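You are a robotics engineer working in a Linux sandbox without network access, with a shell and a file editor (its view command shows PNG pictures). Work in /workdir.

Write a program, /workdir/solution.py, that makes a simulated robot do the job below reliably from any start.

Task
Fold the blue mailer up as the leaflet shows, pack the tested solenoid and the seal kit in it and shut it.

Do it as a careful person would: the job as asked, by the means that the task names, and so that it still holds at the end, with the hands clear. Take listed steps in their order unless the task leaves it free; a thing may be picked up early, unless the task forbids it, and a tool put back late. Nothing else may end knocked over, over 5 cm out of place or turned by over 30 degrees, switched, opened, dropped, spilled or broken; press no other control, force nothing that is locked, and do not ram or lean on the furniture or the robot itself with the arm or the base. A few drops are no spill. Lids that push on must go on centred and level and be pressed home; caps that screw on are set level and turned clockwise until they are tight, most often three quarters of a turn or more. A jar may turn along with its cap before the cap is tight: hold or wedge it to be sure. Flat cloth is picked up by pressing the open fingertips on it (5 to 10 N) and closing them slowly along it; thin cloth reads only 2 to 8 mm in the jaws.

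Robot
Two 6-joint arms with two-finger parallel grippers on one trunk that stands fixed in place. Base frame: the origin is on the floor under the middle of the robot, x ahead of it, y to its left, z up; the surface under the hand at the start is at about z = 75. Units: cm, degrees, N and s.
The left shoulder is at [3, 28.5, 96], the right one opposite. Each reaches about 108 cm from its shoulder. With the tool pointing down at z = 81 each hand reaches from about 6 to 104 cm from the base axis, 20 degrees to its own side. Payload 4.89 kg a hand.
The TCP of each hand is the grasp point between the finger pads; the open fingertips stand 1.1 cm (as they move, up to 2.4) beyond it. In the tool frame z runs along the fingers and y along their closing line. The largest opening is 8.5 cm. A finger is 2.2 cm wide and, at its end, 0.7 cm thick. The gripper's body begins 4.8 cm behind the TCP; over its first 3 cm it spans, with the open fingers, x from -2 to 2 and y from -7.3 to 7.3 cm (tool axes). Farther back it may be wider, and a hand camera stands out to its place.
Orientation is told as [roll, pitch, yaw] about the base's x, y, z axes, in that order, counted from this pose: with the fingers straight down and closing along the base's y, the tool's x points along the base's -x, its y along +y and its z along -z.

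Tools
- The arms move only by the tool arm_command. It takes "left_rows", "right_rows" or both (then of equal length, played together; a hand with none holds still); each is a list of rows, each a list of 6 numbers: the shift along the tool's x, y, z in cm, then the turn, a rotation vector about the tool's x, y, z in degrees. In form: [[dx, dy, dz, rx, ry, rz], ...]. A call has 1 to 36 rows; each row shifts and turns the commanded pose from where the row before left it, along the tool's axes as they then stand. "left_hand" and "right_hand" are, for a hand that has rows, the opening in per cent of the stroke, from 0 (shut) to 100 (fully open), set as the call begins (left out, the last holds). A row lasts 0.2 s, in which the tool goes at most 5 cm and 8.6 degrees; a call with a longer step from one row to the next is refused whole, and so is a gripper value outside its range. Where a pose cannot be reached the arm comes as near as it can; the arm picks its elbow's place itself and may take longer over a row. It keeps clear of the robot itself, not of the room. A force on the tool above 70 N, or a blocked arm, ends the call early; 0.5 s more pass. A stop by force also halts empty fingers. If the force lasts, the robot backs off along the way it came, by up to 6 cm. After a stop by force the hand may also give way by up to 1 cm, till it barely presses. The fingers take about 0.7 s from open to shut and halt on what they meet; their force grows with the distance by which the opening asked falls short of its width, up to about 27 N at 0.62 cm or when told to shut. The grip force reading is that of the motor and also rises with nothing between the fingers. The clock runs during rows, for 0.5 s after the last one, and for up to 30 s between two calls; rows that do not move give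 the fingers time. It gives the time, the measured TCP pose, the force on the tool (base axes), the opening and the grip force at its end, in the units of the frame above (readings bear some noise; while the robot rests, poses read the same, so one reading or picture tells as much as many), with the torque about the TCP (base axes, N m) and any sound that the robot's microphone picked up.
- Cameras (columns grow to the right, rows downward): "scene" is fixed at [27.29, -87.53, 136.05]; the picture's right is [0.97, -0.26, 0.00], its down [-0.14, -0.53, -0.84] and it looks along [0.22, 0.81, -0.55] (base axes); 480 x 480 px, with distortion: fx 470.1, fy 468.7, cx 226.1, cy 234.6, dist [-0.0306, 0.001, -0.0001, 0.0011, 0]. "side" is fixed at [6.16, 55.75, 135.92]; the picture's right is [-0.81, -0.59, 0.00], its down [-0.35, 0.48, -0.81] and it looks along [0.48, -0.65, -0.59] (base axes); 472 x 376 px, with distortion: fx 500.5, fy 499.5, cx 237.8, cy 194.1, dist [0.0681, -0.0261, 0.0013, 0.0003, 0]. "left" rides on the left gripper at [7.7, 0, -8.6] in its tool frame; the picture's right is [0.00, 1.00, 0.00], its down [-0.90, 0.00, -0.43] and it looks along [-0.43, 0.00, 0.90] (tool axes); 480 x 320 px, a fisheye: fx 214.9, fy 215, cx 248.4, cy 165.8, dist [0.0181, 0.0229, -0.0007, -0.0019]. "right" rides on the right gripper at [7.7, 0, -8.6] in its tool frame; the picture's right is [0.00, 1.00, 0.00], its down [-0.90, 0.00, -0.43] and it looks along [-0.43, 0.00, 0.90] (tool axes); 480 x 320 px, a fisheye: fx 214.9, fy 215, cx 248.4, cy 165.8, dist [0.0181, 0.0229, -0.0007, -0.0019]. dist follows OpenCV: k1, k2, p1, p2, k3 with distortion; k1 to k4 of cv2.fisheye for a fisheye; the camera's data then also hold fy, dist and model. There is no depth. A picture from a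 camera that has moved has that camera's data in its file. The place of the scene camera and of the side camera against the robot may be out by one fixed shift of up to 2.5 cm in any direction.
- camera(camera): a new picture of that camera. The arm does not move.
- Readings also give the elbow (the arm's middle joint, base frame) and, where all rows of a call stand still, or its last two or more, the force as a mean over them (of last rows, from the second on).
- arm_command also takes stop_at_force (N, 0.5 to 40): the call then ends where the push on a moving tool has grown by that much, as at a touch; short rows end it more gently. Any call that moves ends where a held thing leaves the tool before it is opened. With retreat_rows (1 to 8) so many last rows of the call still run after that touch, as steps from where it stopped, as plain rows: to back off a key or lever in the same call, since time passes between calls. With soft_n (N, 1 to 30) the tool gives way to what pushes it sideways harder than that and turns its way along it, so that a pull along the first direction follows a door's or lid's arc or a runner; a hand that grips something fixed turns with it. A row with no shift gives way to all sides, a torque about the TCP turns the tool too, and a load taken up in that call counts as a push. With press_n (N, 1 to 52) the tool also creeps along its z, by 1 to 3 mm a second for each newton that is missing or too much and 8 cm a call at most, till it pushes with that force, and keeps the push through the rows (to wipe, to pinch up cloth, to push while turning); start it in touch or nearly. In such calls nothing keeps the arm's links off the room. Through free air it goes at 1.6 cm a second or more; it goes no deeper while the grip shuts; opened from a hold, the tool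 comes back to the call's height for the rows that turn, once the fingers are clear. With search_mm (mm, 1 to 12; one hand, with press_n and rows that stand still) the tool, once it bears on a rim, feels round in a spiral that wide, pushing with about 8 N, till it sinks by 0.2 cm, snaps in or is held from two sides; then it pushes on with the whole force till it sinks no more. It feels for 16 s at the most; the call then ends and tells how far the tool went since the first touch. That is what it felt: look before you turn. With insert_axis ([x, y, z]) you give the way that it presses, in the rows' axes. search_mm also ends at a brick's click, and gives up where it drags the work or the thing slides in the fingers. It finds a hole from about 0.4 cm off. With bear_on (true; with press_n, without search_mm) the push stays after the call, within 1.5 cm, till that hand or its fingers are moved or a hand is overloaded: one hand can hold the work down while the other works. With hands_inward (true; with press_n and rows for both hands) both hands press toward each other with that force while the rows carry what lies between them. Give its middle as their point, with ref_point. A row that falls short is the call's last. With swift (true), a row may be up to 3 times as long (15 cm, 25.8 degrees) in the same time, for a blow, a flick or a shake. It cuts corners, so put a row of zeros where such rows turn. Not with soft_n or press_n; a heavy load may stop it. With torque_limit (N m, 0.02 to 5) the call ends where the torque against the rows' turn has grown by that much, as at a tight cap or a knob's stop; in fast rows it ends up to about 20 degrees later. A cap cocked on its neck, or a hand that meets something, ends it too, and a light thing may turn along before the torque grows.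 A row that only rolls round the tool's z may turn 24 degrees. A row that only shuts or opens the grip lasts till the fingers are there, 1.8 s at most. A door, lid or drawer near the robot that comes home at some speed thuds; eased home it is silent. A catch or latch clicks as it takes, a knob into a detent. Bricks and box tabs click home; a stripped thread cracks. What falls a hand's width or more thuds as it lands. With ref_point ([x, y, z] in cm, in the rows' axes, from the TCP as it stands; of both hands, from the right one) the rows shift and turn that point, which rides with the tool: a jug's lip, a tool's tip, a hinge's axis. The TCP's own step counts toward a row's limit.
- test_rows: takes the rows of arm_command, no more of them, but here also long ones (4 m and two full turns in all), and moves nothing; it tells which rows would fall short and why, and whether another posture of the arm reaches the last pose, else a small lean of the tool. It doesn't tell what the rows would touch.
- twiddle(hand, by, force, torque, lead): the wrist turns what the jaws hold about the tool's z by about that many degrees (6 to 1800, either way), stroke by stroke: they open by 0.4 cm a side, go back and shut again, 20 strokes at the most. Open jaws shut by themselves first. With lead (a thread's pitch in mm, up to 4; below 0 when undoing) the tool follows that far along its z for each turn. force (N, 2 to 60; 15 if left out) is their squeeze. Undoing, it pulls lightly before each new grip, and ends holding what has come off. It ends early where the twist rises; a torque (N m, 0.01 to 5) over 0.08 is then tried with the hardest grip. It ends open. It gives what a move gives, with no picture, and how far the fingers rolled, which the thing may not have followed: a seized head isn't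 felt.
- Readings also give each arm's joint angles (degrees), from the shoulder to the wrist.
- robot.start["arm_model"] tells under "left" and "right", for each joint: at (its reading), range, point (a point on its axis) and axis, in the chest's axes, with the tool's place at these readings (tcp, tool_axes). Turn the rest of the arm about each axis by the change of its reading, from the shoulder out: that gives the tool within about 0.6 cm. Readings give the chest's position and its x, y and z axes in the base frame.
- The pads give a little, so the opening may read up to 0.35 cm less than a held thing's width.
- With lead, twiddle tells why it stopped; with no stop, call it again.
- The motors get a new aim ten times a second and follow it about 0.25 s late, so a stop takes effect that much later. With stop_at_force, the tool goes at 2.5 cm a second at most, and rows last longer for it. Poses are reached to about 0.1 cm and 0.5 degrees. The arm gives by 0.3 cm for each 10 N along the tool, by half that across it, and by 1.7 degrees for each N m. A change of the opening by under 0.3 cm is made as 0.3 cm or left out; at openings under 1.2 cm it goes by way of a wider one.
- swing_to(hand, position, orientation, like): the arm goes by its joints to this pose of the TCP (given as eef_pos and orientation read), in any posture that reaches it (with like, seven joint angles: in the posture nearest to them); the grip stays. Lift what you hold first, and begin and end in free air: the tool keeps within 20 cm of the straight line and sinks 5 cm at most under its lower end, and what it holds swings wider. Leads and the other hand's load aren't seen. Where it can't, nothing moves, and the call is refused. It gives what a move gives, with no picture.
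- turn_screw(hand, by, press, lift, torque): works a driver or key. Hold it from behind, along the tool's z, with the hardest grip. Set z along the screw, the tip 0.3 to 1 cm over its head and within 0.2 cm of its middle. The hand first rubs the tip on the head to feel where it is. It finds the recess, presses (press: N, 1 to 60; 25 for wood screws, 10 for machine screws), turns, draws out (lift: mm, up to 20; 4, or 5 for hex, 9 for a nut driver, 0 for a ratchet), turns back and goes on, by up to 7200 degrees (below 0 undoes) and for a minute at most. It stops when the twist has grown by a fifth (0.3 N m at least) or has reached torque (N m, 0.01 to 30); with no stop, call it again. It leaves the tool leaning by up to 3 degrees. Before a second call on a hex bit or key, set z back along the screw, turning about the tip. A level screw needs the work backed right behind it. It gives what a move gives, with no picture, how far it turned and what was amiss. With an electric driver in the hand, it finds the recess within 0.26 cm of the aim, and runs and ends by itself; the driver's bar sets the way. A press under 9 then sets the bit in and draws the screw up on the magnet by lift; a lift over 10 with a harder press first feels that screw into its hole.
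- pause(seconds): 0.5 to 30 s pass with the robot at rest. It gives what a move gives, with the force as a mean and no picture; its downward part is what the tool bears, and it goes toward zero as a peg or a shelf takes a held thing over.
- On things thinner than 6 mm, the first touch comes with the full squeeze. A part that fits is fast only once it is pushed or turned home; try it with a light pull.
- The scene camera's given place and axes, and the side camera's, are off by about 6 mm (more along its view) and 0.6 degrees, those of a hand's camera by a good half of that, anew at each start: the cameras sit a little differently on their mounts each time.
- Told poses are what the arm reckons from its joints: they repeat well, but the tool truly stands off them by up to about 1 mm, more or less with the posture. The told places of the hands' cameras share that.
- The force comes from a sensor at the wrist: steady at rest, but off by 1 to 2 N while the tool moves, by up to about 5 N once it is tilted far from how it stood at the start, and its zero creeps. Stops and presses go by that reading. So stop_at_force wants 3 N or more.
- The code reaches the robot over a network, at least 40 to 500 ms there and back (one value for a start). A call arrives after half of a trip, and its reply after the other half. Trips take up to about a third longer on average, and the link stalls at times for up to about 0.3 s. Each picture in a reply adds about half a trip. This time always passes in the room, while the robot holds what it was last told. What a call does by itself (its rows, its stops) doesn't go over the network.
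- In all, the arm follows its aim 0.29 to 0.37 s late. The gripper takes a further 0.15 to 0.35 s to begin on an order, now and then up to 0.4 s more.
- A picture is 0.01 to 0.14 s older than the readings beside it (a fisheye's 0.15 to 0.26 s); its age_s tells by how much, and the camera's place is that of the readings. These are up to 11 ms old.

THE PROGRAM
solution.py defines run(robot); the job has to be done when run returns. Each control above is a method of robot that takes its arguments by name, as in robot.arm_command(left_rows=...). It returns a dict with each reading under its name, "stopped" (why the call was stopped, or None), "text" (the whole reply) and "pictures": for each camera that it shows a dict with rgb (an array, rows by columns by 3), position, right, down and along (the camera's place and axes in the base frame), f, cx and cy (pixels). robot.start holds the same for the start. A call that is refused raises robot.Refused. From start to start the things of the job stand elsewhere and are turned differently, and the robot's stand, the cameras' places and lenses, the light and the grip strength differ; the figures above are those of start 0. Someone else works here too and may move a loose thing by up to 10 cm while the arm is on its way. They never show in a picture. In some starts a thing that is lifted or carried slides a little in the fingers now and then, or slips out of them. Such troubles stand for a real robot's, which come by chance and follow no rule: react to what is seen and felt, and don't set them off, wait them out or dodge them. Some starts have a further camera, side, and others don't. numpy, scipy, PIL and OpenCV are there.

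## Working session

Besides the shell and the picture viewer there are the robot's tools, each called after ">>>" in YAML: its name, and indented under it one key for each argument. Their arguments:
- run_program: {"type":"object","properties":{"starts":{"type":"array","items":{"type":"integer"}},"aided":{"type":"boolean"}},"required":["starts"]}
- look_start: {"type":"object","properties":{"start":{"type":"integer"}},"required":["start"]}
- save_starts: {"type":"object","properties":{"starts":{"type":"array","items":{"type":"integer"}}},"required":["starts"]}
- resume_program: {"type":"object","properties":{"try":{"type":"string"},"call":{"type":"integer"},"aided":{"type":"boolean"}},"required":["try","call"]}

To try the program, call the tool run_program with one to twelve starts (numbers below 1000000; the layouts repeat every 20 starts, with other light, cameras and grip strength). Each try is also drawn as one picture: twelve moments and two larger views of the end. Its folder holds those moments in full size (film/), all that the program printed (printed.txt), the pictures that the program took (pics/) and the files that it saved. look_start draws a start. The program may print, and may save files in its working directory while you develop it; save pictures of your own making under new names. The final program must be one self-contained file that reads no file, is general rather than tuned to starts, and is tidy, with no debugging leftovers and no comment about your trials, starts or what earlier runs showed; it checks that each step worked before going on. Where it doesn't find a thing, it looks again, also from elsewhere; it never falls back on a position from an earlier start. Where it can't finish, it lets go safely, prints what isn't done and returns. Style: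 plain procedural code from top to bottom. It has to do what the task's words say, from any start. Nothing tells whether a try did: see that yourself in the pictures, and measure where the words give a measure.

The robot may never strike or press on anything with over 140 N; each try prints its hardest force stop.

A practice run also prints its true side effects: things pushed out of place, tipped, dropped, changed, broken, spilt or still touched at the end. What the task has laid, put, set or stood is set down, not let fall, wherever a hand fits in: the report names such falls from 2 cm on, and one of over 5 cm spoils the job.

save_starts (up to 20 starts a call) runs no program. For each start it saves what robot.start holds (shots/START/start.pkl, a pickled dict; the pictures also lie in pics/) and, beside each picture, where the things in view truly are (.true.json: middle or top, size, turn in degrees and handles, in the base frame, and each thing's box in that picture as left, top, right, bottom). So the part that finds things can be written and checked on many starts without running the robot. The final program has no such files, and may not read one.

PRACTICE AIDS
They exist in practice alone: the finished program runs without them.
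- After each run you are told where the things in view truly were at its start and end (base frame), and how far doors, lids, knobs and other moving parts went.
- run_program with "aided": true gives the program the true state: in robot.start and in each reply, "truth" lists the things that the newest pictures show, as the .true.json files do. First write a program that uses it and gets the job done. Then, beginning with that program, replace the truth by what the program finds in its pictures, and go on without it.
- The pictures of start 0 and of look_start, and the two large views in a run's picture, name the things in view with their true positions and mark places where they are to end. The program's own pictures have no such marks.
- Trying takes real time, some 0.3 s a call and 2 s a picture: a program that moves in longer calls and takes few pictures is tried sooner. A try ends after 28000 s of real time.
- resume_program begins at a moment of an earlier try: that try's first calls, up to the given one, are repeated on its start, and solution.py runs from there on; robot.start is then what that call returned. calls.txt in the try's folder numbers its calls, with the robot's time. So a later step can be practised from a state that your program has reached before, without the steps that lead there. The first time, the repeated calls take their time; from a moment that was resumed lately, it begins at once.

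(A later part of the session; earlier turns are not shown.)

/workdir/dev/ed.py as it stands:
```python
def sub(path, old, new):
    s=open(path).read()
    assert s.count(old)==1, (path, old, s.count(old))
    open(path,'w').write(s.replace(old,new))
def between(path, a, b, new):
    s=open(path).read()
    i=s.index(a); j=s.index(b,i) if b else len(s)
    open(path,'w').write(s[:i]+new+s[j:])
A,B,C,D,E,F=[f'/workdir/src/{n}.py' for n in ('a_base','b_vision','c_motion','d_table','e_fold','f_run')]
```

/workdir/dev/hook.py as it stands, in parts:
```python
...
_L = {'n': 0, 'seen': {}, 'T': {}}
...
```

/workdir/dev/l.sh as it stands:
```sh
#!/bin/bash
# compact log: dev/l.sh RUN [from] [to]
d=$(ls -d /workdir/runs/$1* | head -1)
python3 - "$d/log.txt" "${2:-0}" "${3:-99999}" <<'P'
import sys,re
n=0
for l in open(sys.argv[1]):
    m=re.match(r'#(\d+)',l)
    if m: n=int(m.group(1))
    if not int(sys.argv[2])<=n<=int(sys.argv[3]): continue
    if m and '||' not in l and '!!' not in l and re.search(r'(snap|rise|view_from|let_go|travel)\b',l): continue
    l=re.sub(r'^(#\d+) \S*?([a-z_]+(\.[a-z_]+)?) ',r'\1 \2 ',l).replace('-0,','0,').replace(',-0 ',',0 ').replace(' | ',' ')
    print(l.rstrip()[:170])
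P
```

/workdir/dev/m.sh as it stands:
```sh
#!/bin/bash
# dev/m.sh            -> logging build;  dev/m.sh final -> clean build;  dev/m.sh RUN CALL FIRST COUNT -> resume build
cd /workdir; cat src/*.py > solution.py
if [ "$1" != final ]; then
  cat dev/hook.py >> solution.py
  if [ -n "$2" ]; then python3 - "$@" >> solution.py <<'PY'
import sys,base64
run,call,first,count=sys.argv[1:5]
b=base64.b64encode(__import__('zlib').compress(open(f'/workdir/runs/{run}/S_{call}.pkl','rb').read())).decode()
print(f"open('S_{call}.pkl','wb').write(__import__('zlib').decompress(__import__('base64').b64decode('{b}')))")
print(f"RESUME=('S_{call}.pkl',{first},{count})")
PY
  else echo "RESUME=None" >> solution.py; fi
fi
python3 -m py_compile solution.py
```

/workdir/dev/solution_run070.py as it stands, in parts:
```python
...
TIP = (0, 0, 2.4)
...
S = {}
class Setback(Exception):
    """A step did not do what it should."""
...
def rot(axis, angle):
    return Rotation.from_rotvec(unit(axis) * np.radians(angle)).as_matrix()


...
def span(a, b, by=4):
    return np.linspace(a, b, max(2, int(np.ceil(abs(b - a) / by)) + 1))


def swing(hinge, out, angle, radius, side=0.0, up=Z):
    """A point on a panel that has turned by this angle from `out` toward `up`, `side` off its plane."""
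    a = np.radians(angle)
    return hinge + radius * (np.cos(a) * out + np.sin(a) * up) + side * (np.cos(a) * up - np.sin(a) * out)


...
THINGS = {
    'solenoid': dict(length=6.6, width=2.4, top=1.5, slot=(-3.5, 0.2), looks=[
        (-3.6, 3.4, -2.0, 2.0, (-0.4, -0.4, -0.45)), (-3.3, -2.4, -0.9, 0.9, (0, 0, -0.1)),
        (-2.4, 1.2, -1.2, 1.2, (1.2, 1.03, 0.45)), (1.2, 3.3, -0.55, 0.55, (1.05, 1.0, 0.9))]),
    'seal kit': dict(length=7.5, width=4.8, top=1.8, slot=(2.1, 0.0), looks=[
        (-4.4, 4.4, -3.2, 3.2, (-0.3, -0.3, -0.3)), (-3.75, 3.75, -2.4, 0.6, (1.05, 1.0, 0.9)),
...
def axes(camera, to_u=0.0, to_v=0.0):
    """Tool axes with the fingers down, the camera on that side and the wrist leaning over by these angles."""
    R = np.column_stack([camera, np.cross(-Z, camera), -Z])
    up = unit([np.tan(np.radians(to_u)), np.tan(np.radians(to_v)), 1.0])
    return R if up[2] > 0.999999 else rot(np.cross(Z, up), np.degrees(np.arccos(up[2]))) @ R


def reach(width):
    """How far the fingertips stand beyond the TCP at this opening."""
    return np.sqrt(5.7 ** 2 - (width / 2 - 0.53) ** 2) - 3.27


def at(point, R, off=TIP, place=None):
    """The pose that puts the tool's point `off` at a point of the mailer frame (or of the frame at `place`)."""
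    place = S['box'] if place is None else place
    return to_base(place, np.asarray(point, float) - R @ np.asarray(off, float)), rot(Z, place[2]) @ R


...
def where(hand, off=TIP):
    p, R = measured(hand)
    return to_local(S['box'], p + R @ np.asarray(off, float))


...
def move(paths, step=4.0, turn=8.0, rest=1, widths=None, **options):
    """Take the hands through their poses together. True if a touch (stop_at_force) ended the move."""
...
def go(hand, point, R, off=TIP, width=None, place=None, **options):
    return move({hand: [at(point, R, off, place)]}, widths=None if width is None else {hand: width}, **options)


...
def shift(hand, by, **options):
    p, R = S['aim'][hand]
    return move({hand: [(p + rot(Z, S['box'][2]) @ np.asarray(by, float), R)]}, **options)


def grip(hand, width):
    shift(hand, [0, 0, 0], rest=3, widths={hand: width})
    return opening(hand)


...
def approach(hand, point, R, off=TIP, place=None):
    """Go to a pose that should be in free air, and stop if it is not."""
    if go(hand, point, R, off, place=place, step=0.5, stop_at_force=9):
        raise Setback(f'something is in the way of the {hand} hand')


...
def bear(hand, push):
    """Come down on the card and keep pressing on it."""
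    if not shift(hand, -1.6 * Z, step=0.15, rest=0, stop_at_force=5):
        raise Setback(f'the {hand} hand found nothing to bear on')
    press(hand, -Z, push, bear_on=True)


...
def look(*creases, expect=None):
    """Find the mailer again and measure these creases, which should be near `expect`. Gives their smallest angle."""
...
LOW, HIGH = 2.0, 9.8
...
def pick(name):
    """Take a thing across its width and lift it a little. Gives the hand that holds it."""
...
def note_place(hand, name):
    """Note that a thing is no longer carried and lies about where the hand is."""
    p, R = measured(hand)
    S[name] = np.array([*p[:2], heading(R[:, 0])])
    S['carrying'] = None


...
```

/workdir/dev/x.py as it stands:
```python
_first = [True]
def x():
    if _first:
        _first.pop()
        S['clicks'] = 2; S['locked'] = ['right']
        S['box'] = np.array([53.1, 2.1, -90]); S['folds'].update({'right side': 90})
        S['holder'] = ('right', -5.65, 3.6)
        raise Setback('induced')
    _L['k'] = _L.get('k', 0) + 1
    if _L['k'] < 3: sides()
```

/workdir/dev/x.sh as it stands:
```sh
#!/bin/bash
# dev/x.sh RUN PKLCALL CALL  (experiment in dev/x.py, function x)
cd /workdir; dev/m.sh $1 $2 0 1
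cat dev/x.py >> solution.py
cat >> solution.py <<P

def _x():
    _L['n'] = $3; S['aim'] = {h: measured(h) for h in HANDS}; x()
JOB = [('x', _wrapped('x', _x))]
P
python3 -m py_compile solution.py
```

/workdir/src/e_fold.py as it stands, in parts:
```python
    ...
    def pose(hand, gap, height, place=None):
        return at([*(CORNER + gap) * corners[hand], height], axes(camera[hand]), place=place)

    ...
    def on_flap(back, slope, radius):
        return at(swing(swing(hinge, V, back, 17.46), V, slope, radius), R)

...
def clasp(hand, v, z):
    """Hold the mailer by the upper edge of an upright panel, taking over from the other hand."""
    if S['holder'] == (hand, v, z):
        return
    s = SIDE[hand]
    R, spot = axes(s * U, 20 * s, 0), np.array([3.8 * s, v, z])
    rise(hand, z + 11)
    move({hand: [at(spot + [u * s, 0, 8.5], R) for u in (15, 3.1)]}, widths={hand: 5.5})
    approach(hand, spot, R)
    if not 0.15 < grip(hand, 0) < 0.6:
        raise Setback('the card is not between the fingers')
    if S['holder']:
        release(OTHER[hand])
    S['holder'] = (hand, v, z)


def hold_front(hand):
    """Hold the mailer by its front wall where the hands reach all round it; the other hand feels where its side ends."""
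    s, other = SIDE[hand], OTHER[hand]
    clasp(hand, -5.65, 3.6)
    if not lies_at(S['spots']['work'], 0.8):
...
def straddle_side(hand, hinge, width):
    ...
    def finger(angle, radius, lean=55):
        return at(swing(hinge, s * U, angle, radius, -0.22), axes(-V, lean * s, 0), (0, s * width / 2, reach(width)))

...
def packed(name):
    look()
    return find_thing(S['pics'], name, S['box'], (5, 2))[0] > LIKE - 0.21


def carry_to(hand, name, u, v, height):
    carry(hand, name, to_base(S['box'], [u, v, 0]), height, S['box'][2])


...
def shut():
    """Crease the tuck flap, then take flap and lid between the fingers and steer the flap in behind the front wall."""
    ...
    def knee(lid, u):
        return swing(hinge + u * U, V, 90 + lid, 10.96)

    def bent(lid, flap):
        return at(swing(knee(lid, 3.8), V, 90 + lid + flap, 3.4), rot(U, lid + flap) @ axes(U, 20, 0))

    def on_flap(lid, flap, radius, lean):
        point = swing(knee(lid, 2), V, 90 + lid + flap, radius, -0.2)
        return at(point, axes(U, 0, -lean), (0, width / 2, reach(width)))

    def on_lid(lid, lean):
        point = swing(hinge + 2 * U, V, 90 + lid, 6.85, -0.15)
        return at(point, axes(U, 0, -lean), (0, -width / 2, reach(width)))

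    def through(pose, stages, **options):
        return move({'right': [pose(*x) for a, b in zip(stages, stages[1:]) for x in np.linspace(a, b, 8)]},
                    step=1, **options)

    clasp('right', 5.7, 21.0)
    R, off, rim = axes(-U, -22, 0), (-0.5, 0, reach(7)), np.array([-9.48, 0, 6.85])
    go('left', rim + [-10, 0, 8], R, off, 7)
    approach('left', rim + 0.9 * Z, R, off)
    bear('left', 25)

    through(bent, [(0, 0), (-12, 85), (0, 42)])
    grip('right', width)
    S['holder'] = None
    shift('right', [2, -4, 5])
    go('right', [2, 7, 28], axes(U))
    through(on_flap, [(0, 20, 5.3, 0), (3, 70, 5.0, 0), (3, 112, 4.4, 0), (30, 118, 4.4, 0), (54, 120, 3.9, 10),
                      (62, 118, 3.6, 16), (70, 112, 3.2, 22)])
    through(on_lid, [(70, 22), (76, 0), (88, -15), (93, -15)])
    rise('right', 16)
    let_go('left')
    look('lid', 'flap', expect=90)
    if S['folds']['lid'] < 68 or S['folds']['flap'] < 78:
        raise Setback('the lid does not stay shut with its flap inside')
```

```bash
cd /workdir; dev/l.sh 077 | awk '/straddle/{f=1} f' | grep -v "release\|withdraw" | cut -c1-130
```

```text
#312 side_wall.straddle_side l -27.3,-1.4,1.7 F-5,1,21 w4.28
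#313 side_wall.straddle_side l -26.7,-1.4,1.7 F-1,0,4 w4.48 (r 4.0,-5.5,3.7 F0,0,0) !!STOP stopped in row 3 (left hand): the force
  !!SETBACK stopped in row 3 (left hand): the force on the tool passed its limit at 70 N (the readings are from after the stop); t
== x 321
  @@ mailer [ 53.98   2.08 -90.26] err [ 0.38  0.18 -0.26] mech [-0.13  0.27 -0.28] ls50 rs89 b91 0.894
#302 hold_front.clasp r 6.9,-5.8,12.1 F0,-1,-1 w5.47
#303 clasp.approach r 3.7,-5.5,3.6 F0,0,0 w5.47
#304 clasp.grip r 3.8,-5.5,3.6 F0,0,0 w0.29 || box[54.2,1.9,75.2]-90
  @@ felt [-0.22  0.18 -0.26]
#306 side_wall.square_back l -13.7,6.0,18.5 F-1,0,0 w6.52
#307 side_wall.square_back l -11.6,6.0,12.5 F-1,0,0 w6.52
#308 square_back.grip l -11.6,6.0,12.5 F-1,0,0 w0.29 || LLW=0
#309 side_wall.square_back l -11.4,7.0,12.5 F0,1,0 w0.32 || LLW=-18
#310 square_back.grip l -11.4,7.0,12.5 F0,1,0 w3.47 || LLW=-5
#311 side_wall.square_back l -23.4,8.6,15.6 F0,0,0 w3.47
#312 side_wall.straddle_side l -27.4,-1.5,1.7 F-6,1,20 w4.32
#313 side_wall.straddle_side l -26.7,-1.5,1.7 F-2,-1,5 w4.48 (r 3.8,-5.5,3.6 F0,0,-0) !!STOP stopped in row 3 (left hand): the for
  !!SETBACK stopped in row 3 (left hand): the force on the tool passed its limit at 70 N (the readings are from after the stop); t
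== x 321
```

```bash
cd /workdir/dev; cat > e1.py <<'E'
from ed import *
sub(E, "axes(-V, lean * s, 0), (0, s * width / 2, reach(width)))", "axes(-V, lean * s, 0), (0, -s * width / 2, reach(width)))")
E
python3 e1.py; cd ..; dev/x.sh 071_start303 221 297
```

```text
(no output)
```

>>> resume_program:
  try: "071_start303"
  call: 297
  aided: true

```text
start 303: the program ran to its end; ended at 875 s after 50 calls; force stops 0; side effects: none; picture: runs/078_start303/film.png
truly, at the start (base frame, cm): blue mailer middle [65.9, 3.9, 75.1], turned -140.0 degrees; tested solenoid middle [52.8, 23.9, 76.2], turned -43.0 degrees; blue mailer inside top [66.1, 3.6, 75.3], turned -140.0 degrees; seal kit middle [53.2, -21.0, 75.9], turned 94.0 degrees; blue mailer right inner wall middle [50.7, -8.7, 75.1], turned to 0.0 degrees (shut 90.0, open 0.0); blue mailer right wall top middle [53.4, -6.4, 75.1], turned to 0.0 degrees (shut 90.0, open 0.0); blue mailer right back ear middle [62.6, -10.2, 75.1], turned to 0.0 degrees (shut 90.0, open 0.0); blue mailer right outer wall middle [56.1, -4.1, 75.1], turned to -0.0 degrees (shut 90.0, open 0.0); blue mailer right lid wing middle [68.9, -16.5, 75.1], turned to 0.0 degrees (shut 90.0, open 0.0); blue mailer left front ear middle [69.1, 18.0, 75.1], turned to -0.0 degrees (shut 90.0, open 0.0); blue mailer front wall middle [60.2, 10.7, 75.1], turned to 0.0 degrees (shut 90.0, open 0.0); blue mailer right front ear middle [51.4, 3.3, 75.1], turned to -0.0 degrees (shut 90.0, open 0.0); blue spring middle [56.0, -40.1, 76.7], turned -90.0 degrees; red spool middle [63.5, -40.1, 77.6], turned -90.0 degrees; blue mailer back wall middle [71.5, -3.0, 75.1], turned to -0.0 degrees (shut 90.0, open 0.0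); blue mailer lid middle [77.1, -9.7, 75.1], turned to -0.0 degrees (shut 90.0, open 0.0)
truly, at the end (base frame, cm): blue mailer middle [53.6, 2.0, 75.1], turned -90.0 degrees; tested solenoid middle [65.3, 34.0, 76.2], turned -90.0 degrees; blue mailer inside top [54.0, 2.0, 75.3], turned -90.0 degrees; seal kit middle [71.4, -33.0, 75.9], turned 0.0 degrees; blue mailer right lid wing middle [59.5, -8.7, 87.2], turned to -1.1 degrees (shut 90.0, open 0.0); blue mailer tuck flap middle [59.5, 1.9, 95.5], turned to 5.5 degrees (shut 90.0, open 0.0); blue mailer left lid wing middle [59.8, 12.5, 87.1], turned to -4.9 degrees (shut 90.0, open 0.0); blue mailer lid middle [59.5, 1.9, 87.1], turned to -1.2 degrees (shut 90.0, open 0.0); blue mailer right wall top middle [53.6, -7.0, 81.6], turned to 92.6 degrees (shut 90.0, open 0.0); blue mailer left wall top middle [53.7, 11.0, 81.7], turned to 87.4 degrees (shut 90.0, open 0.0); blue mailer right outer wall middle [53.6, -7.4, 78.4], turned to 89.6 degrees (shut 90.0, open 0.0); blue mailer left outer wall middle [53.7, 11.3, 78.4], turned to 89.6 degrees (shut 90.0, open 0.0); blue mailer right inner wall middle [53.6, -6.7, 78.4], turned to 86.8 degrees (shut 90.0, open 0.0); blue mailer left inner wall middle [53.7, 10.6, 78.5], turned to 91.9 degrees (shut 90.0, open 0.0); blue mailer back wall middle [59.3, 2.0, 78.4], turned to 89.3 degrees (shut 90.0, open 0.0); blue mailer front wall middle [48.0, 2.0, 78.4], turned to 89.9 degrees (shut 90.0, open 0.0)
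truly, parts that move: blue mailer right inner wall turns from 90 (shut) to 0 (open) degrees: 0 at the start, 0 to 86.8 on the way, 86.8 at the end; blue mailer right wall top turns from 90 (shut) to 0 (open) degrees: 0 at the start, 0 to 92.8 on the way, 92.6 at the end; blue mailer right back ear turns from 90 (shut) to 0 (open) degrees: 0 at the start, 0 to 0 on the way, 0 at the end; blue mailer right outer wall turns from 90 (shut) to 0 (open) degrees: -0 at the start, -0 to 89.6 on the way, 89.6 at the end; blue mailer right lid wing turns from 90 (shut) to 0 (open) degrees: 0 at the start, -1.1 to 0 on the way, -1.1 at the end; blue mailer left front ear turns from 90 (shut) to 0 (open) degrees: -0 at the start, -0 to 90.6 on the way, 89.5 at the end; blue mailer front wall turns from 90 (shut) to 0 (open) degrees: 0 at the start, 0 to 90.1 on the way, 89.9 at the end; blue mailer right front ear turns from 90 (shut) to 0 (open) degrees: -0 at the start, -0 to -0 on the way, -0 at the end
Setback on the way to x: induced
The mailer is folded, packed and shut.
```

```bash
cd /workdir; dev/l.sh 078 | awk '/straddle/{f=1} f' | grep -v "release\|withdraw" | head -30 | cut -c1-130
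```

```text
#312 side_wall.straddle_side l -24.6,-1.7,4.9 F-2,2,1 w4.39
#313 side_wall.straddle_side l -7.7,-1.7,7.2 F-2,1,1 w4.39 || LIW=4 LOW=86 LWT=62
#314 side_wall.straddle_side l -7.4,-1.7,5.9 F1,0,1 w4.39 || LIW=8 LOW=90 LWT=93
#315 sides.side_wall l -7.3,-1.6,2.7 F1,0,2 w4.45 || LIW=39 LWT=99
#316 sides.side_wall l -8.2,-1.6,1.6 F3,0,2 w3.47 || LIW=61
#317 sides.side_wall l -8.4,-1.6,1.7 F8,-1,1 w2.88 || LIW=69 LWT=94
#318 sides.side_wall l -8.7,-1.6,1.8 F7,-1,3 w2.29 || LIW=89 LWT=80
#319 sides.side_wall l -9.1,-1.6,1.9 F7,-1,1 w1.4 || LIW=109 LWT=69
#320 sides.side_wall l -9.1,-1.5,1.5 F5,-1,8 w1.37
#321 sides.side_wall l -9.1,-1.6,1.7 F6,0,-2 w1.24 || LWT=72
#322 side_wall.grip l -9.0,-1.5,1.8 F6,0,1 w1.15
#323 side_wall.grip l -9.1,-1.5,1.8 F1,0,0 w3.01 || LIW=102 LWT=77
#325 sides.side_wall l -9.0,-0.0,11.0 F-1,0,-1
#326 side_wall.approach l -9.0,0.1,7.9 F-1,1,-0
#327 side_wall.feel l -9.0,0.0,7.1 F-1,1,0 touch !!HEARD click, click || LIW=99 LWT=80
#328 side_wall.press l -8.9,0.0,7.0 F-2,-5,32 || LIW=92 LWT=88
#331 sides.side_wall l -21.0,-0.0,13.7 F-1,0,-0
  @@ mailer [ 53.94   1.98 -90.62] err [ 0.34 -0.02 -0.62] mech [-0.05  0.25 -0.24] ls92 rs89 b90 0.967
```

```bash
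cd /workdir; dev/l.sh 071 418 450 | cut -c1-150; ls runs/071_start303/*.pkl | xargs -n1 basename | tr '\n' ' '
```

```text
  @@ mailer [ 53.29   2.21 -90.34] err [ 0.29  0.01 -0.34] mech [ 0.27 -0.03 -0.15] lw94 rw94 b89 0.965
== shut the lid 418
#420 shut.clasp r 6.9,5.6,29.5 F1,0,0 w5.53
#421 clasp.approach r 3.8,5.7,20.9 F0,0,1 w5.53
#422 clasp.grip r 3.8,5.7,20.9 F-1,0,1 w0.29
#423 shut l -19.6,0.1,13.9 F-1,0,0 w7.0
#424 shut.approach l -9.9,0.0,6.9 F-1,1,1 w7.0
#425 shut.bear l -9.8,0.1,5.7 F-1,0,1 w7.0 touch
#426 bear.press l -9.7,0.1,5.5 F2,-2,25 w7.56
#427 shut.through r 3.8,3.4,20.1 F1,-1,0 w0.29 || TF=42
#428 shut.grip r 3.9,3.4,20.2 F1,-1,0 w4.48 || TF=38
#429 shut r 5.8,-0.6,25.1 F0,-1,1 w4.48
#430 shut r 2.0,7.0,28.1 F0,0,0 w4.48
#431 shut.through r 1.9,-1.4,10.1 F1,-2,7 w4.72 || LID=46 TF=119
#432 shut.through r 2.0,-2.4,7.9 F0,3,2 w4.75 || LID=66 TF=115
#433 shut.through r 2.0,-3.2,8.3 F-1,0,0 w4.52 !!STOP stopped in row 8 (right hand): the held thing left the tool; the commanded  || LID=72 TF=103
#434 shut.through r 2.0,-3.4,6.9 F-1,0,4 w4.52 || LID=91 TF=88
#435 shut.rise r 2.0,-3.4,13.7 F0,0,0 w4.48 || BW=91
#436 shut.let_go l -9.7,0.1,6.4 F0,1,0 w7.0 !!STOP stopped in row 6 (left hand): the held thing left the tool; the commanded p
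  @@ mailer [ 53.19   2.18 -90.26] err [ 0.09 -0.02 -0.26] mech [ 0.19  0.01 -0.34] lid89 f90 b89 0.974
S_0.pkl S_11.pkl S_118.pkl S_171.pkl S_221.pkl S_320.pkl S_342.pkl S_358.pkl S_392.pkl S_418.pkl S_65.pkl 
```

```bash
cd /workdir/dev; cat > e1.py <<'E'
from ed import *
sub(E, '''    clasp('right', 5.7, 21.0)
    R, off, rim''', '''    look('lid', 'flap')
    lid, flap = S['folds']['lid'], S['folds']['flap']
    if lid + flap < 30:
        clasp('right', 5.7, 21.0)
    R, off, rim''')
between(E, "    through(bent, [(0, 0)", "    through(on_lid", '''    if S['holder']:
        through(bent, [(0, 0), (-12, 85), (0, 42)])
        grip('right', width)
        S['holder'], lid, flap = None, 0, 42
        shift('right', [2, -4, 5])
    go('right', [2, 7, 28], axes(U), width=width)
    through(on_flap, [(lid, flap - 22, 5.3, 0), (3 + lid / 2, 70 + lid / 2, 5.0, 0), (3 + lid / 3, 112, 4.4, 0),
                      (30, 118, 4.4, 0), (54, 120, 3.9, 10), (62, 118, 3.6, 16), (70, 112, 3.2, 22)])
''')
E
python3 e1.py; cat > x.py <<'E'
_first = [True]
def x():
    if _first:
        _first.pop()
        hinge, width = np.array([0, 5.65, 6.65]), 4.5
        def on_lid(lid):
            return at(swing(hinge + 2 * U, V, 90 + lid, 8, -0.6), axes(U, 0, 0))
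        go('right', [2, 12, 28], axes(U), width=0)
        move({'right': [on_lid(a) for a in span(-20, 90)]}, step=1, stop_at_force=20)
        raise Setback('induced')
    _L['k'] = _L.get('k', 0) + 1
    if _L['k'] < 3: shut()
E
cd ..; dev/x.sh 071_start303 418 430
```

```text
(no output)
```

>>> resume_program:
  try: "071_start303"
  call: 430
  aided: true

```text
start 303: the program ran to its end; ended at 1235 s after 54 calls; force stops 0; side effects: post seals was dropped, not set down; seal kit was let fall 33 cm into its place; picture: runs/079_start303/film.png
truly, at the start (base frame, cm): blue mailer middle [65.9, 3.9, 75.1], turned -140.0 degrees; tested solenoid middle [52.8, 23.9, 76.2], turned -43.0 degrees; blue mailer inside top [66.1, 3.6, 75.3], turned -140.0 degrees; seal kit middle [53.2, -21.0, 75.9], turned 94.0 degrees; blue mailer right inner wall middle [50.7, -8.7, 75.1], turned to 0.0 degrees (shut 90.0, open 0.0); blue mailer right wall top middle [53.4, -6.4, 75.1], turned to 0.0 degrees (shut 90.0, open 0.0); blue mailer right back ear middle [62.6, -10.2, 75.1], turned to 0.0 degrees (shut 90.0, open 0.0); blue mailer right outer wall middle [56.1, -4.1, 75.1], turned to -0.0 degrees (shut 90.0, open 0.0); blue mailer right lid wing middle [68.9, -16.5, 75.1], turned to 0.0 degrees (shut 90.0, open 0.0); blue mailer left front ear middle [69.1, 18.0, 75.1], turned to -0.0 degrees (shut 90.0, open 0.0); blue mailer front wall middle [60.2, 10.7, 75.1], turned to 0.0 degrees (shut 90.0, open 0.0); blue mailer right front ear middle [51.4, 3.3, 75.1], turned to -0.0 degrees (shut 90.0, open 0.0); blue spring middle [56.0, -40.1, 76.7], turned -90.0 degrees; red spool middle [63.5, -40.1, 77.6], turned -90.0 degrees; blue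 mailer back wall middle [71.5, -3.0, 75.1], turned to -0.0 degrees (shut 90.0, open 0.0); blue mailer lid middle [77.1, -9.7, 75.1], turned to -0.0 degrees (shut 90.0, open 0.0)
truly, at the end (base frame, cm): blue mailer middle [53.2, 2.1, 75.1], turned -91.0 degrees; tested solenoid middle [53.4, 5.7, 76.5], turned -91.0 degrees; seal kit middle [58.7, -17.8, 75.9], turned -28.0 degrees; blue mailer left lid wing middle [53.0, 10.3, 82.8], turned to 90.9 degrees (shut 90.0, open 0.0); blue mailer left wall top middle [53.3, 11.2, 81.6], turned to 93.0 degrees (shut 90.0, open 0.0); blue mailer tuck flap middle [46.9, 2.2, 88.1], turned to 32.2 degrees (shut 90.0, open 0.0); blue mailer right lid wing middle [52.8, -6.0, 82.8], turned to 91.2 degrees (shut 90.0, open 0.0); blue mailer right wall top middle [53.1, -6.9, 81.6], turned to 92.4 degrees (shut 90.0, open 0.0); blue mailer lid middle [54.2, 2.1, 84.8], turned to 54.0 degrees (shut 90.0, open 0.0); blue mailer left outer wall middle [53.3, 11.5, 78.4], turned to 89.6 degrees (shut 90.0, open 0.0); blue mailer left inner wall middle [53.3, 10.8, 78.4], turned to 86.3 degrees (shut 90.0, open 0.0); red spool middle [63.5, -40.1, 77.6], turned -90.0 degrees; blue spring middle [56.0, -40.1, 76.7], turned -90.0 degrees; blue mailer right outer wall middle [53.1, -7.2, 78.4], turned to 89.6 degrees (shut 90.0, open 0.0); blue mailer right inner wall middle [53.1, -6.5, 78.4], turned to 87.0 degrees (shut 90.0, open 0.0); gold spool middle [63.5, -44.7, 77.5], turned -90.0 degrees
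truly, parts that move: blue mailer right inner wall turns from 90 (shut) to 0 (open) degrees: 0 at the start, 0 to 87 on the way, 87 at the end; blue mailer right wall top turns from 90 (shut) to 0 (open) degrees: 0 at the start, 0 to 92.8 on the way, 92.4 at the end; blue mailer right back ear turns from 90 (shut) to 0 (open) degrees: 0 at the start, 0 to 0 on the way, 0 at the end; blue mailer right outer wall turns from 90 (shut) to 0 (open) degrees: -0 at the start, -0 to 89.6 on the way, 89.6 at the end; blue mailer right lid wing turns from 90 (shut) to 0 (open) degrees: 0 at the start, -1.1 to 172 on the way, 91.2 at the end; blue mailer left front ear turns from 90 (shut) to 0 (open) degrees: -0 at the start, -0 to 90.6 on the way, 89.5 at the end; blue mailer front wall turns from 90 (shut) to 0 (open) degrees: 0 at the start, 0 to 90 on the way, 90 at the end; blue mailer right front ear turns from 90 (shut) to 0 (open) degrees: -0 at the start, -0 to -0 on the way, -0 at the end
Setback on the way to x: induced
Setback on the way to x: the lid does not stay shut with its flap inside
Setback on the way to x: the lid does not stay shut with its flap inside
The mailer is folded, packed and shut.
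```

```bash
cd /workdir; dev/l.sh 079 | grep '||\|!!\|@@' | cut -c1-140
```

```text
#431 _x.x r 2.0,12.0,28.0 F0,-1,0 || BW=90 FW=90 LBE=90 LFE=90 LIW=86 LLW=91 LOW=90 LWT=93 RLW=91 RWT=93 TF=38 box[53.2,2.2,75.1]-90 kit[58.
#432 _x.x r 1.9,-1.2,11.1 F0,2,2 || LID=57 RIW=87
#433 _x.x r 1.9,-2.4,7.5 F-1,0,2 || LID=84
  !!SETBACK induced
#435 back_off.withdraw l -13.5,0.1,13.8 F0,1,0 || ROW=90
#438 back_off.withdraw r 2.0,-2.3,17.3 F0,0,0 || LID=52
  @@ mailer [ 53.13   2.04 -90.86] err [-0.07 -0.16 -0.86] mech [ 0.09  0.01 -0.34] lid55 f32 b89 0.958
#440 shut.through r 2.1,-2.6,7.9 F0,-1,3 w4.55 || LID=87 TF=35
#441 shut.through r 2.1,-3.1,7.2 F0,5,9 w4.72 || TF=32
#442 shut.rise r 2.0,-3.4,13.7 F-1,1,-1 w4.52 || LID=54
#443 shut.let_go l -9.8,-0.1,6.5 F-1,0,0 w6.97 !!STOP stopped in row 5 (left hand): the held thing left the tool; the commanded p
  @@ mailer [ 53.16   2.09 -90.89] err [-0.04 -0.11  0.11] mech [-0.07 -0.16  0.14] lid56 f28 b89 0.956
  !!SETBACK the lid does not stay shut with its flap inside
  @@ mailer [ 53.2    2.04 -90.82] err [ 0.   -0.16  0.18] mech [-0.04 -0.11  0.11] lid55 f28 b90 0.955
#440 shut.through r 2.0,-2.7,7.9 F1,0,2 w4.52 || LID=87
#442 shut.rise r 2.1,-3.4,13.7 F-1,0,0 w4.52 || LID=54
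#443 shut.let_go l -9.7,-0.0,6.5 F-1,0,0 w7.96 !!STOP stopped in row 6 (left hand): the held thing left the tool; the commanded p
  @@ mailer [ 53.24   2.11 -90.75] err [0.04 0.01 0.25] mech [ 0.   -0.06  0.18] lid56 f28 b90 0.958
  !!SETBACK the lid does not stay shut with its flap inside
```

```bash
cd /workdir; awk '/== pack the seal kit 342/{f=1} /== fold the lid/{f=0} f' runs/071_start303/log.txt | sed 's/ | / /; s/^\(#[0-9]*\) [a-z_.]*\.\([a-z_]*\.[a-z_]*\) /\1 \2 /' | cut -c1-150; sed -n '343,392p' runs/079_start303/calls.txt | awk '{printf "%s:%s ", $1,$2}'; echo;  sed -n '343,392p' runs/071_start303/calls.txt | awk '{printf "%s:%s ", $1,$2}'
```

```text
== pack the seal kit 342
  @@ mailer [ 53.25   2.29 -90.13] err [ 0.25 -0.01 -0.13] mech [ 0.25 -0.01 -0.13] b90 0.962
  @@ seal kit 0.41 [  53.93    4.33 -174.13]
#343 pick.hover r 35.3,18.3,30.9 F-0,-1,-0
#344 hover.approach r 35.3,18.4,13.4 F0,-0,0
#345 hover.approach r 35.2,18.4,10.0 F-0,-1,0
#346 pack.pick.snap
  @@ seal kit 0.89 [ 71.39 -33.14  -0.2 ]
#347 pack.pick r 35.4,18.4,5.9 F0,-0,0 w8.05
#348 pick.approach r 35.5,18.5,0.2 F-0,-1,1 w8.05
#349 pick.grip r 35.5,18.5,0.2 F0,-1,0 w4.72
#350 pack.pick r 35.5,18.5,1.9 F-0,-0,-1 w4.72 || kit[71.4,-33.2,77.6]0
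#351 carry_to.carry r 35.5,18.5,1.9 F-0,-0,-1 w4.72
#352 carry_to.carry r 22.0,-0.2,1.9 F0,0,-1 w4.72 || kit[52.7,-19.7,77.6]0t1
#353 carry_to.carry r 22.0,-0.2,9.7 F0,0,-1 w4.72 || kit[52.6,-19.7,85.3]0t1
#354 carry_to.carry r 16.0,-0.1,9.7 F0,0,-1 w2.29 !!STOP stopped in row 4 (right hand): the held thing left the tool; the commanded  !!HEARD thud || k
  !!SETBACK stopped in row 4 (right hand): the held thing left the tool; the commanded pose is now the measured one
#355 back_off.withdraw
#356 back_off.withdraw r 15.9,-1.8,19.6 F-0,-0,-0
#357 withdraw.rise r 15.9,-1.8,31.5 F-0,-0,-1
#358 back_off.withdraw
== pack the seal kit 358
#359 look.view_from l -19.0,4.7,30.5 F1,-0,-0 | r 18.9,4.8,30.6 F1,-0,-0
#360 pack.packed.look.view_from.snap
#361 pack.packed.look.view_from.snap
  @@ mailer [ 53.32   2.26 -90.13] err [ 0.32 -0.04 -0.13] mech [ 0.25 -0.01 -0.13] b90 0.964
  @@ seal kit 0.41 [  53.87    4.48 -172.13]
#362 pick.hover r 16.0,-0.3,30.9 F-0,0,-0
#363 hover.approach r 15.9,-0.4,12.9 F-0,-1,0
#364 hover.approach r 15.9,-0.5,9.9 F0,-1,0
#365 pack.pick.snap
  @@ seal kit 0.89 [ 52.7  -18.18  -0.3 ]
#366 pick.rise r 15.9,-0.5,27.6 F-0,-0,-0
#367 pick.hover r 20.5,-0.3,27.6 F-1,-0,-0
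#368 hover.approach r 20.4,-0.5,10.1 F0,-0,0
#369 hover.approach r 20.4,-0.5,10.1 F0,0,0
#370 pack.pick.snap
  @@ seal kit 0.90 [ 52.7  -18.18  -0.3 ]
#371 pack.pick r 20.4,-0.6,6.1 F0,-0,0 w7.99
#372 pick.approach r 20.4,-0.3,0.1 F0,-0,0 w7.99
#373 pick.grip r 20.4,-0.3,0.2 F0,-1,0 w4.72
#374 pack.pick r 20.4,-0.4,1.9 F-0,-1,-0 w4.72 || kit[52.7,-18.2,77.6]0
#375 pack.carry r 20.4,-0.4,1.9 F-0,-1,-0 w4.72
#376 pack.carry r 27.1,-0.1,1.9 F-0,-1,-1 w4.72 || kit[52.9,-24.8,77.6]0
#377 carry_to.carry r 27.1,-0.1,1.9 F-1,-1,-1 w4.72
#378 carry_to.carry r 27.0,-0.1,1.9 F-0,-1,-1 w4.72
#379 carry_to.carry r 27.0,-0.1,1.9 F-0,-1,-1 w4.72
#380 carry_to.carry r 22.0,-0.3,1.9 F-0,-1,-0 w4.72 || kit[52.8,-19.7,77.6]0
#381 carry_to.carry r 22.0,-0.3,9.7 F0,-0,-2 w4.72 || kit[52.8,-19.8,85.4]0
#382 carry_to.carry r 2.1,0.3,9.6 F0,-0,-0 w4.72 || kit[53.4,0.1,85.3]0
#383 pack.set_down r 2.1,0.2,1.3 F-0,-1,-0 w4.72 || kit[53.4,0.2,77.0]0
#384 set_down.feel r 2.1,0.3,0.5 F0,-1,2 w4.72 touch || kit[53.4,0.2,76.2]0
#385 set_down.grip r 2.1,0.3,0.5 F-0,-1,0 w5.63
#386 pack.set_down r 2.1,0.2,3.5 F0,-1,-0 w5.63
#387 set_down.rise r 2.1,0.2,11.6 F0,-1,-1 w5.63
#388 pack r 24.1,0.2,11.7 F-0,-0,-0 w5.63
#389 lift_hands.rise r 24.1,0.2,27.6 F-0,-1,-1 w5.63
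#390 look.view_from l -19.1,4.8,30.6 F0,1,0 | r 19.0,4.9,30.6 F-1,-0,-1
#391 pack.packed.look.view_from.snap
#392 pack.packed.look.view_from.snap
  @@ mailer [ 53.24   2.17 -90.22] err [ 0.24 -0.13 -0.22] mech [ 0.32 -0.04 -0.13] b90 0.960
  @@ seal kit 0.71 [54.05  0.21 -0.22]
343:857.2 344:865.2 345:867.6 346:867.8 347:869.3 348:872.7 349:874.9 350:876.3 351:877.3 352:880.7 353:882.7 354:885.8 355:886.9 356:891.9 357:893.7 358:896.2 359:898.9 360:899.0 361:899.3 362:901.2 363:909.2 364:911.4 365:911.5 366:913.8 367:915.2 368:923.1 369:924.2 370:924.4 371:926.4 372:929.8 373:932.5 374:933.9 375:934.9 376:936.7 377:937.7 378:938.9 379:939.9 380:941.5 381:943.5 382:946.5 383:951.5 384:954.3 385:956.9 386:958.9 387:960.5 388:962.8 389:964.6 390:966.2 391:966.4 392:966.6 
343:857.2 344:865.2 345:867.6 346:867.8 347:869.3 348:872.7 349:874.9 350:876.3 351:877.3 352:880.7 353:882.7 354:884.0 355:885.2 356:890.2 357:892.0 358:893.3 359:895.1 360:895.3 361:895.5 362:897.5 363:905.4 364:907.6 365:907.8 366:910.0 367:911.4 368:919.4 369:920.4 370:920.6 371:922.6 372:926.0 373:928.3 374:929.7 375:930.7 376:932.5 377:933.5 378:934.7 379:935.7 380:937.3 381:939.3 382:942.3 383:947.3 384:950.0 385:952.0 386:954.0 387:955.6 388:957.9 389:959.7 390:961.3 391:961.5 392:961.7 
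```

```bash
cd /workdir/dev; cat > e1.py <<'E'
from ed import *
between(E, "    def bent(lid, flap):", "    def on_flap(lid, flap, radius, lean)", '''    def bent(lid, flap, off=0.0):
        point = swing(knee(lid, 3.8), V, 90 + lid + flap, 3.4)
        return at(point, rot(U, min(lid + flap, 73)) @ axes(U, 20, 0), TIP + off * Z)

''')
between(E, "    look('lid', 'flap')\n    lid, flap", "    through(on_lid", '''    look('lid', 'flap')
    lid, flap = S['folds']['lid'], S['folds']['flap']
    if lid + flap < 25:
        lid = flap = 0
    move({'right': [bent(0, 0, 9), bent(lid, flap, 5)]}, widths={'right': 5.5})
    if move({'right': [bent(lid, flap)]}, step=0.5, stop_at_force=9) or not 0.15 < grip('right', 0) < 0.6:
        raise Setback('the tuck flap is not between the fingers')
    R, off, rim = axes(-U, -22, 0), (-0.5, 0, reach(7)), np.array([-9.48, 0, 6.85])
    go('left', rim + [-10, 0, 8], R, off, 7)
    approach('left', rim + 0.9 * Z, R, off)
    bear('left', 25)

    through(bent, [(lid, flap), (-12 - 0.6 * lid, 85), (0, 42)])
    grip('right', width)
    shift('right', [2, -4, 5])
    go('right', [2, 7, 28], axes(U))
    through(on_flap, [(0, 20, 5.3, 0), (3, 70, 5.0, 0), (3, 112, 4.4, 0), (30, 118, 4.4, 0), (54, 120, 3.9, 10),
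                      (62, 118, 3.6, 16), (70, 112, 3.2, 22)])
''')
sub(E, '''    def through(pose, stages, **options):
        return move({'right': [pose(*x) for a, b in zip(stages, stages[1:]) for x in np.linspace(a, b, 8)]},
                    step=1, **options)
''', '''    def through(pose, stages):
        move({'right': [pose(*x) for a, b in zip(stages, stages[1:]) for x in np.linspace(a, b, 8)]}, step=1)
''')
E
python3 e1.py; cd ..; for d in runs/066_*; do echo -n "$(basename $d):$(grep -c Setback $d/printed.txt):$(grep '== pack the sol' $d/log.txt | head -1| awk '{print $NF}'):$(grep '== shut' $d/log.txt | awk '{print $NF}') "; done; echo; dev/l.sh 066_start121 | awk '/== shut/{f=1} f' | cut -c1-60 | sed -n '9,13p'
```

```text
066_start120:0:317:387 066_start121:1:339:409 066_start122:2:367:437 066_start123:0:324:394 066_start124:0:306:376 066_start125:0:306:376 066_start126:0:315:389 066_start127:0:301:371 066_start135:0:321:391 066_start136:0:323:393 066_start137:2:331:423 066_start139:1:334:404 
#418 shut.through r 3.8,3.3,20.2 F0,2,3 w0.29 || TF=44
#419 shut.grip r 3.8,3.4,20.0 F1,1,-1 w4.46 || TF=39
#420 shut r 5.8,-0.6,25.0 F1,1,-1 w4.46
#421 shut r 2.0,7.0,28.0 F1,1,-1 w4.46
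#422 shut.through r 2.0,-1.5,10.1 F1,0,5 w4.61 || LID=49 TF=
```

```bash
cd /workdir; dev/l.sh 066_start120 | awk '/== shut/{f=1} f' | cut -c1-50 | grep "2.0,7.0\|2.0,6.9\|2.0,7.1"; dev/x.sh 066_start120 387 399
```

```text
#399 shut r 2.0,7.0,27.9 F0,0,0 w4.49
```

>>> resume_program:
  try: "066_start120"
  call: 399
  aided: true

```text
start 120: the program ran to its end; ended at 1266 s after 69 calls; force stops 0; side effects: none; picture: runs/080_start120/film.png
truly, at the start (base frame, cm): blue mailer middle [42.8, -8.4, 75.1], turned -82.0 degrees; tested solenoid middle [38.9, 21.1, 76.2], turned 161.0 degrees; blue mailer inside top [43.2, -8.4, 75.3], turned -82.0 degrees; seal kit middle [40.6, -40.0, 75.9], turned -38.0 degrees; blue mailer right inner wall middle [45.7, -27.9, 75.1], turned to 0.0 degrees (shut 90.0, open 0.0); red spool middle [48.5, -55.1, 77.6], turned -90.0 degrees; blue mailer right wall top middle [45.1, -24.4, 75.1], turned to 0.0 degrees (shut 90.0, open 0.0); blue spring middle [41.0, -55.1, 76.7], turned -90.0 degrees; gold spool middle [48.5, -59.7, 77.5], turned -90.0 degrees; blue mailer right outer wall middle [44.6, -20.9, 75.1], turned to -0.0 degrees (shut 90.0, open 0.0); blue mailer left lid wing middle [58.8, 4.6, 75.1], turned to 0.0 degrees (shut 90.0, open 0.0); green spring middle [41.0, -59.7, 76.6], turned -90.0 degrees; blue mailer left back ear middle [49.8, 4.2, 75.1], turned to 0.0 degrees (shut 90.0, open 0.0); blue mailer right back ear middle [53.1, -18.5, 75.1], turned to 0.0 degrees (shut 90.0, open 0.0); blue mailer right front ear middle [35.8, -21.1, 75.1], turned to -0.0 degrees (shut 90.0, open 0.0); black spool middle [48.5, -64.3, 77.4], turned -90.0 degrees
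truly, at the end (base frame, cm): blue mailer middle [51.6, -6.7, 75.1], turned -92.0 degrees; tested solenoid middle [51.8, -3.2, 76.5], turned -92.0 degrees; blue mailer inside top [52.0, -6.8, 75.3], turned -92.0 degrees; seal kit middle [51.7, -8.6, 76.2], turned -3.0 degrees; blue mailer right lid wing middle [51.0, -14.9, 83.0], turned to 90.7 degrees (shut 90.0, open 0.0); blue mailer right wall top middle [51.2, -15.8, 81.6], turned to 92.7 degrees (shut 90.0, open 0.0); blue mailer tuck flap middle [45.4, -6.5, 88.2], turned to 35.4 degrees (shut 90.0, open 0.0); blue mailer lid middle [52.7, -6.8, 84.9], turned to 52.4 degrees (shut 90.0, open 0.0); blue mailer right back ear middle [54.3, -15.9, 78.2], turned to 89.5 degrees (shut 90.0, open 0.0); blue mailer right outer wall middle [51.2, -16.1, 78.4], turned to 89.6 degrees (shut 90.0, open 0.0); blue mailer right inner wall middle [51.3, -15.4, 78.4], turned to 86.7 degrees (shut 90.0, open 0.0); blue mailer right front ear middle [48.1, -15.6, 78.3], turned to 89.5 degrees (shut 90.0, open 0.0); blue mailer left lid wing middle [51.6, 1.4, 83.0], turned to 90.6 degrees (shut 90.0, open 0.0); blue mailer back wall middle [57.2, -7.0, 78.4], turned to 91.0 degrees (shut 90.0, open 0.0); blue mailer left wall top middle [52.0, 2.3, 81.6], turned to 92.3 degrees (shut 90.0, open 0.0); blue mailer front wall middle [46.0, -6.5, 78.4], turned to 90.1 degrees (shut 90.0, open 0.0)
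truly, parts that move: blue mailer right inner wall turns from 90 (shut) to 0 (open) degrees: 0 at the start, 0 to 108.4 on the way, 86.7 at the end; blue mailer right wall top turns from 90 (shut) to 0 (open) degrees: 0 at the start, 0 to 98.6 on the way, 92.7 at the end; blue mailer right outer wall turns from 90 (shut) to 0 (open) degrees: -0 at the start, -0 to 90.4 on the way, 89.6 at the end; blue mailer left lid wing turns from 90 (shut) to 0 (open) degrees: 0 at the start, -17.4 to 170.3 on the way, 90.6 at the end; blue mailer left back ear turns from 90 (shut) to 0 (open) degrees: 0 at the start, -78 to 169.6 on the way, 89.5 at the end; blue mailer right back ear turns from 90 (shut) to 0 (open) degrees: 0 at the start, -78 to 167.4 on the way, 89.5 at the end; blue mailer right front ear turns from 90 (shut) to 0 (open) degrees: -0 at the start, -74.5 to 172 on the way, 89.5 at the end; blue mailer left wall top turns from 90 (shut) to 0 (open) degrees: 0 at the start, -0.6 to 99.4 on the way, 92.3 at the end
Setback on the way to x: induced
Setback on the way to x: the lid does not stay shut with its flap inside
Setback on the way to x: the lid does not stay shut with its flap inside
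The mailer is folded, packed and shut.
```

```bash
cd /workdir; dev/l.sh 080 | grep -v "withdraw\|snap" | cut -c1-120
```

```text
== x 387
#400 _x.x r 2.1,12.0,28.0 F0,0,0 || BW=90 FW=90 LBE=90 LFE=90 LIW=86 LLW=91 LOW=90 LWT=93 RLW=91 RWT=93 TF=38 box[50.5,-
#401 _x.x r 2.0,-1.1,10.8 F0,3,1 || LID=58
#402 _x.x r 2.0,-2.3,7.2 F0,1,2 || LID=86 RIW=86
  !!SETBACK induced
== x 410
  @@ mailer [ 50.57  -6.2  -91.72] err [0.07 0.2  0.28] mech [0.2  0.06 0.13] lid55 f28 b90 0.936
#403 x.shut r 5.6,-11.0,15.1 F4,1,-2 w5.48
#404 x.shut r 3.8,-6.6,13.7 F4,0,-2 w5.48
#405 shut.grip r 3.9,-6.5,13.7 F4,0,-1 w0.26 || LID=56 TF=16 box[51.0,-6.5,75.1]-92 kit[51.1,-8.4,76.2]-2 sol[51.1,-2.9,
#406 x.shut l -19.7,0.0,14.0 F1,0,1 w7.0
#407 shut.approach l -9.7,-0.0,6.6 F0,-1,1 w7.0
#408 shut.bear l -9.7,0.0,5.6 F0,-1,2 w7.0 touch
#409 bear.press l -9.6,0.1,5.4 F-1,-4,26 w7.39
#410 shut.through r 3.9,7.3,19.8 F6,1,3 w0.33 || LID=-19 TF=59
#411 shut.through r 3.8,3.6,20.3 F5,0,1 w0.33 || LID=0 TF=41
#412 shut.grip r 3.8,3.6,20.2 F3,0,-1 w4.49
#413 x.shut r 5.9,-0.2,25.3 F3,1,-2 w4.49
#414 x.shut r 2.0,7.4,28.0 F1,1,0 w4.49
#415 shut.through r 2.0,-1.4,9.9 F0,2,1 w4.49 || LID=73
#416 shut.through r 2.1,-2.6,7.8 F2,0,3 w4.55 || LID=86
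#417 shut.through r 2.1,-3.1,7.2 F1,6,11 w4.72 || TF=34
#418 shut.rise r 2.1,-3.4,13.7 F-1,0,0 w4.49 || LID=52
#419 shut.let_go l -9.7,-0.0,6.1 F0,-1,-1 w6.04 !!STOP stopped in row 5 (left hand): the held thing left the tool; the c
  @@ mailer [ 51.11  -6.28 -91.61] err [0.01 0.32 0.39] mech [-0.53  0.4   0.28] lid54 f25 b90 0.930
  !!SETBACK the lid does not stay shut with its flap inside
== x 428
  @@ mailer [ 51.09  -6.29 -91.63] err [-0.01  0.31  0.37] mech [0.01 0.32 0.39] lid54 f25 b89 0.933
#403 x.shut r 5.4,-10.9,15.3 F4,1,-2 w5.48
#404 x.shut r 3.6,-6.3,13.9 F4,0,-2 w5.48
#405 shut.grip r 3.6,-6.4,13.9 F4,0,-1 w0.33 || TF=18 box[51.4,-6.6,75.1]-92 kit[51.5,-8.4,76.2]-3 sol[51.5,-3.0,76.5]-9
#406 x.shut l -19.6,-0.0,13.9 F1,-1,0 w7.03
#407 shut.approach l -9.8,0.0,6.8 F0,-1,0 w7.03
#408 shut.bear l -9.7,-0.0,5.6 F0,0,2 w7.03 touch
#409 bear.press l -9.7,0.1,5.4 F-1,-3,24 w7.29
#410 shut.through r 3.7,5.9,20.0 F3,0,-1 w0.33 || LID=-10 TF=52
#411 shut.through r 3.6,3.6,20.2 F3,1,-2 w0.26 || LID=1 TF=40
#412 shut.grip r 3.6,3.6,20.2 F3,1,-1 w4.49
#413 x.shut r 5.7,-0.3,25.2 F3,0,-1 w4.49
#414 x.shut r 1.8,7.3,28.0 F0,1,0 w4.49
#415 shut.through r 2.2,-1.4,9.9 F1,0,1 w4.52 || LID=73
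#416 shut.through r 2.2,-2.6,7.9 F0,0,3 w4.52 || LID=86
#417 shut.through r 2.2,-3.1,7.3 F0,5,10 w4.69 || TF=35
#418 shut.rise r 2.2,-3.4,13.8 F-1,0,0 w4.49 || LID=52
#419 shut.let_go l -9.7,-0.0,5.9 F1,-1,0 w7.03 !!STOP stopped in row 5 (left hand): the held thing left the tool; the co
  @@ mailer [ 51.64  -6.49 -92.48] err [ 0.04  0.21 -0.48] mech [-0.51  0.41  0.37] lid54 f27 b89 0.933
  !!SETBACK the lid does not stay shut with its flap inside
== x 428
```

```bash
cd /workdir/dev; cat > e1.py <<'E'
from ed import *
sub(E, "(-12 - 0.6 * lid, 85)", "(-12, 85)")
E
python3 e1.py; cat > x.py <<'E'
def x():
    for name, at_u in (('solenoid', -7.6), ('seal kit', 7.6)):
        look()
        hand = pick(name)
        s = np.sign(where(hand)[0])
        carry_to(hand, name, 22 * s, -0.5, LOW)
        carry_to(hand, name, abs(at_u) * s, -0.1, HIGH)
        S['carrying'] = None
        grip(hand, THINGS[name]['width'] + 1.5)
        note_place(hand, name)
        packed(name)
E
cd ..; dev/x.sh 066_start120 317 317
```

```text
(no output)
```

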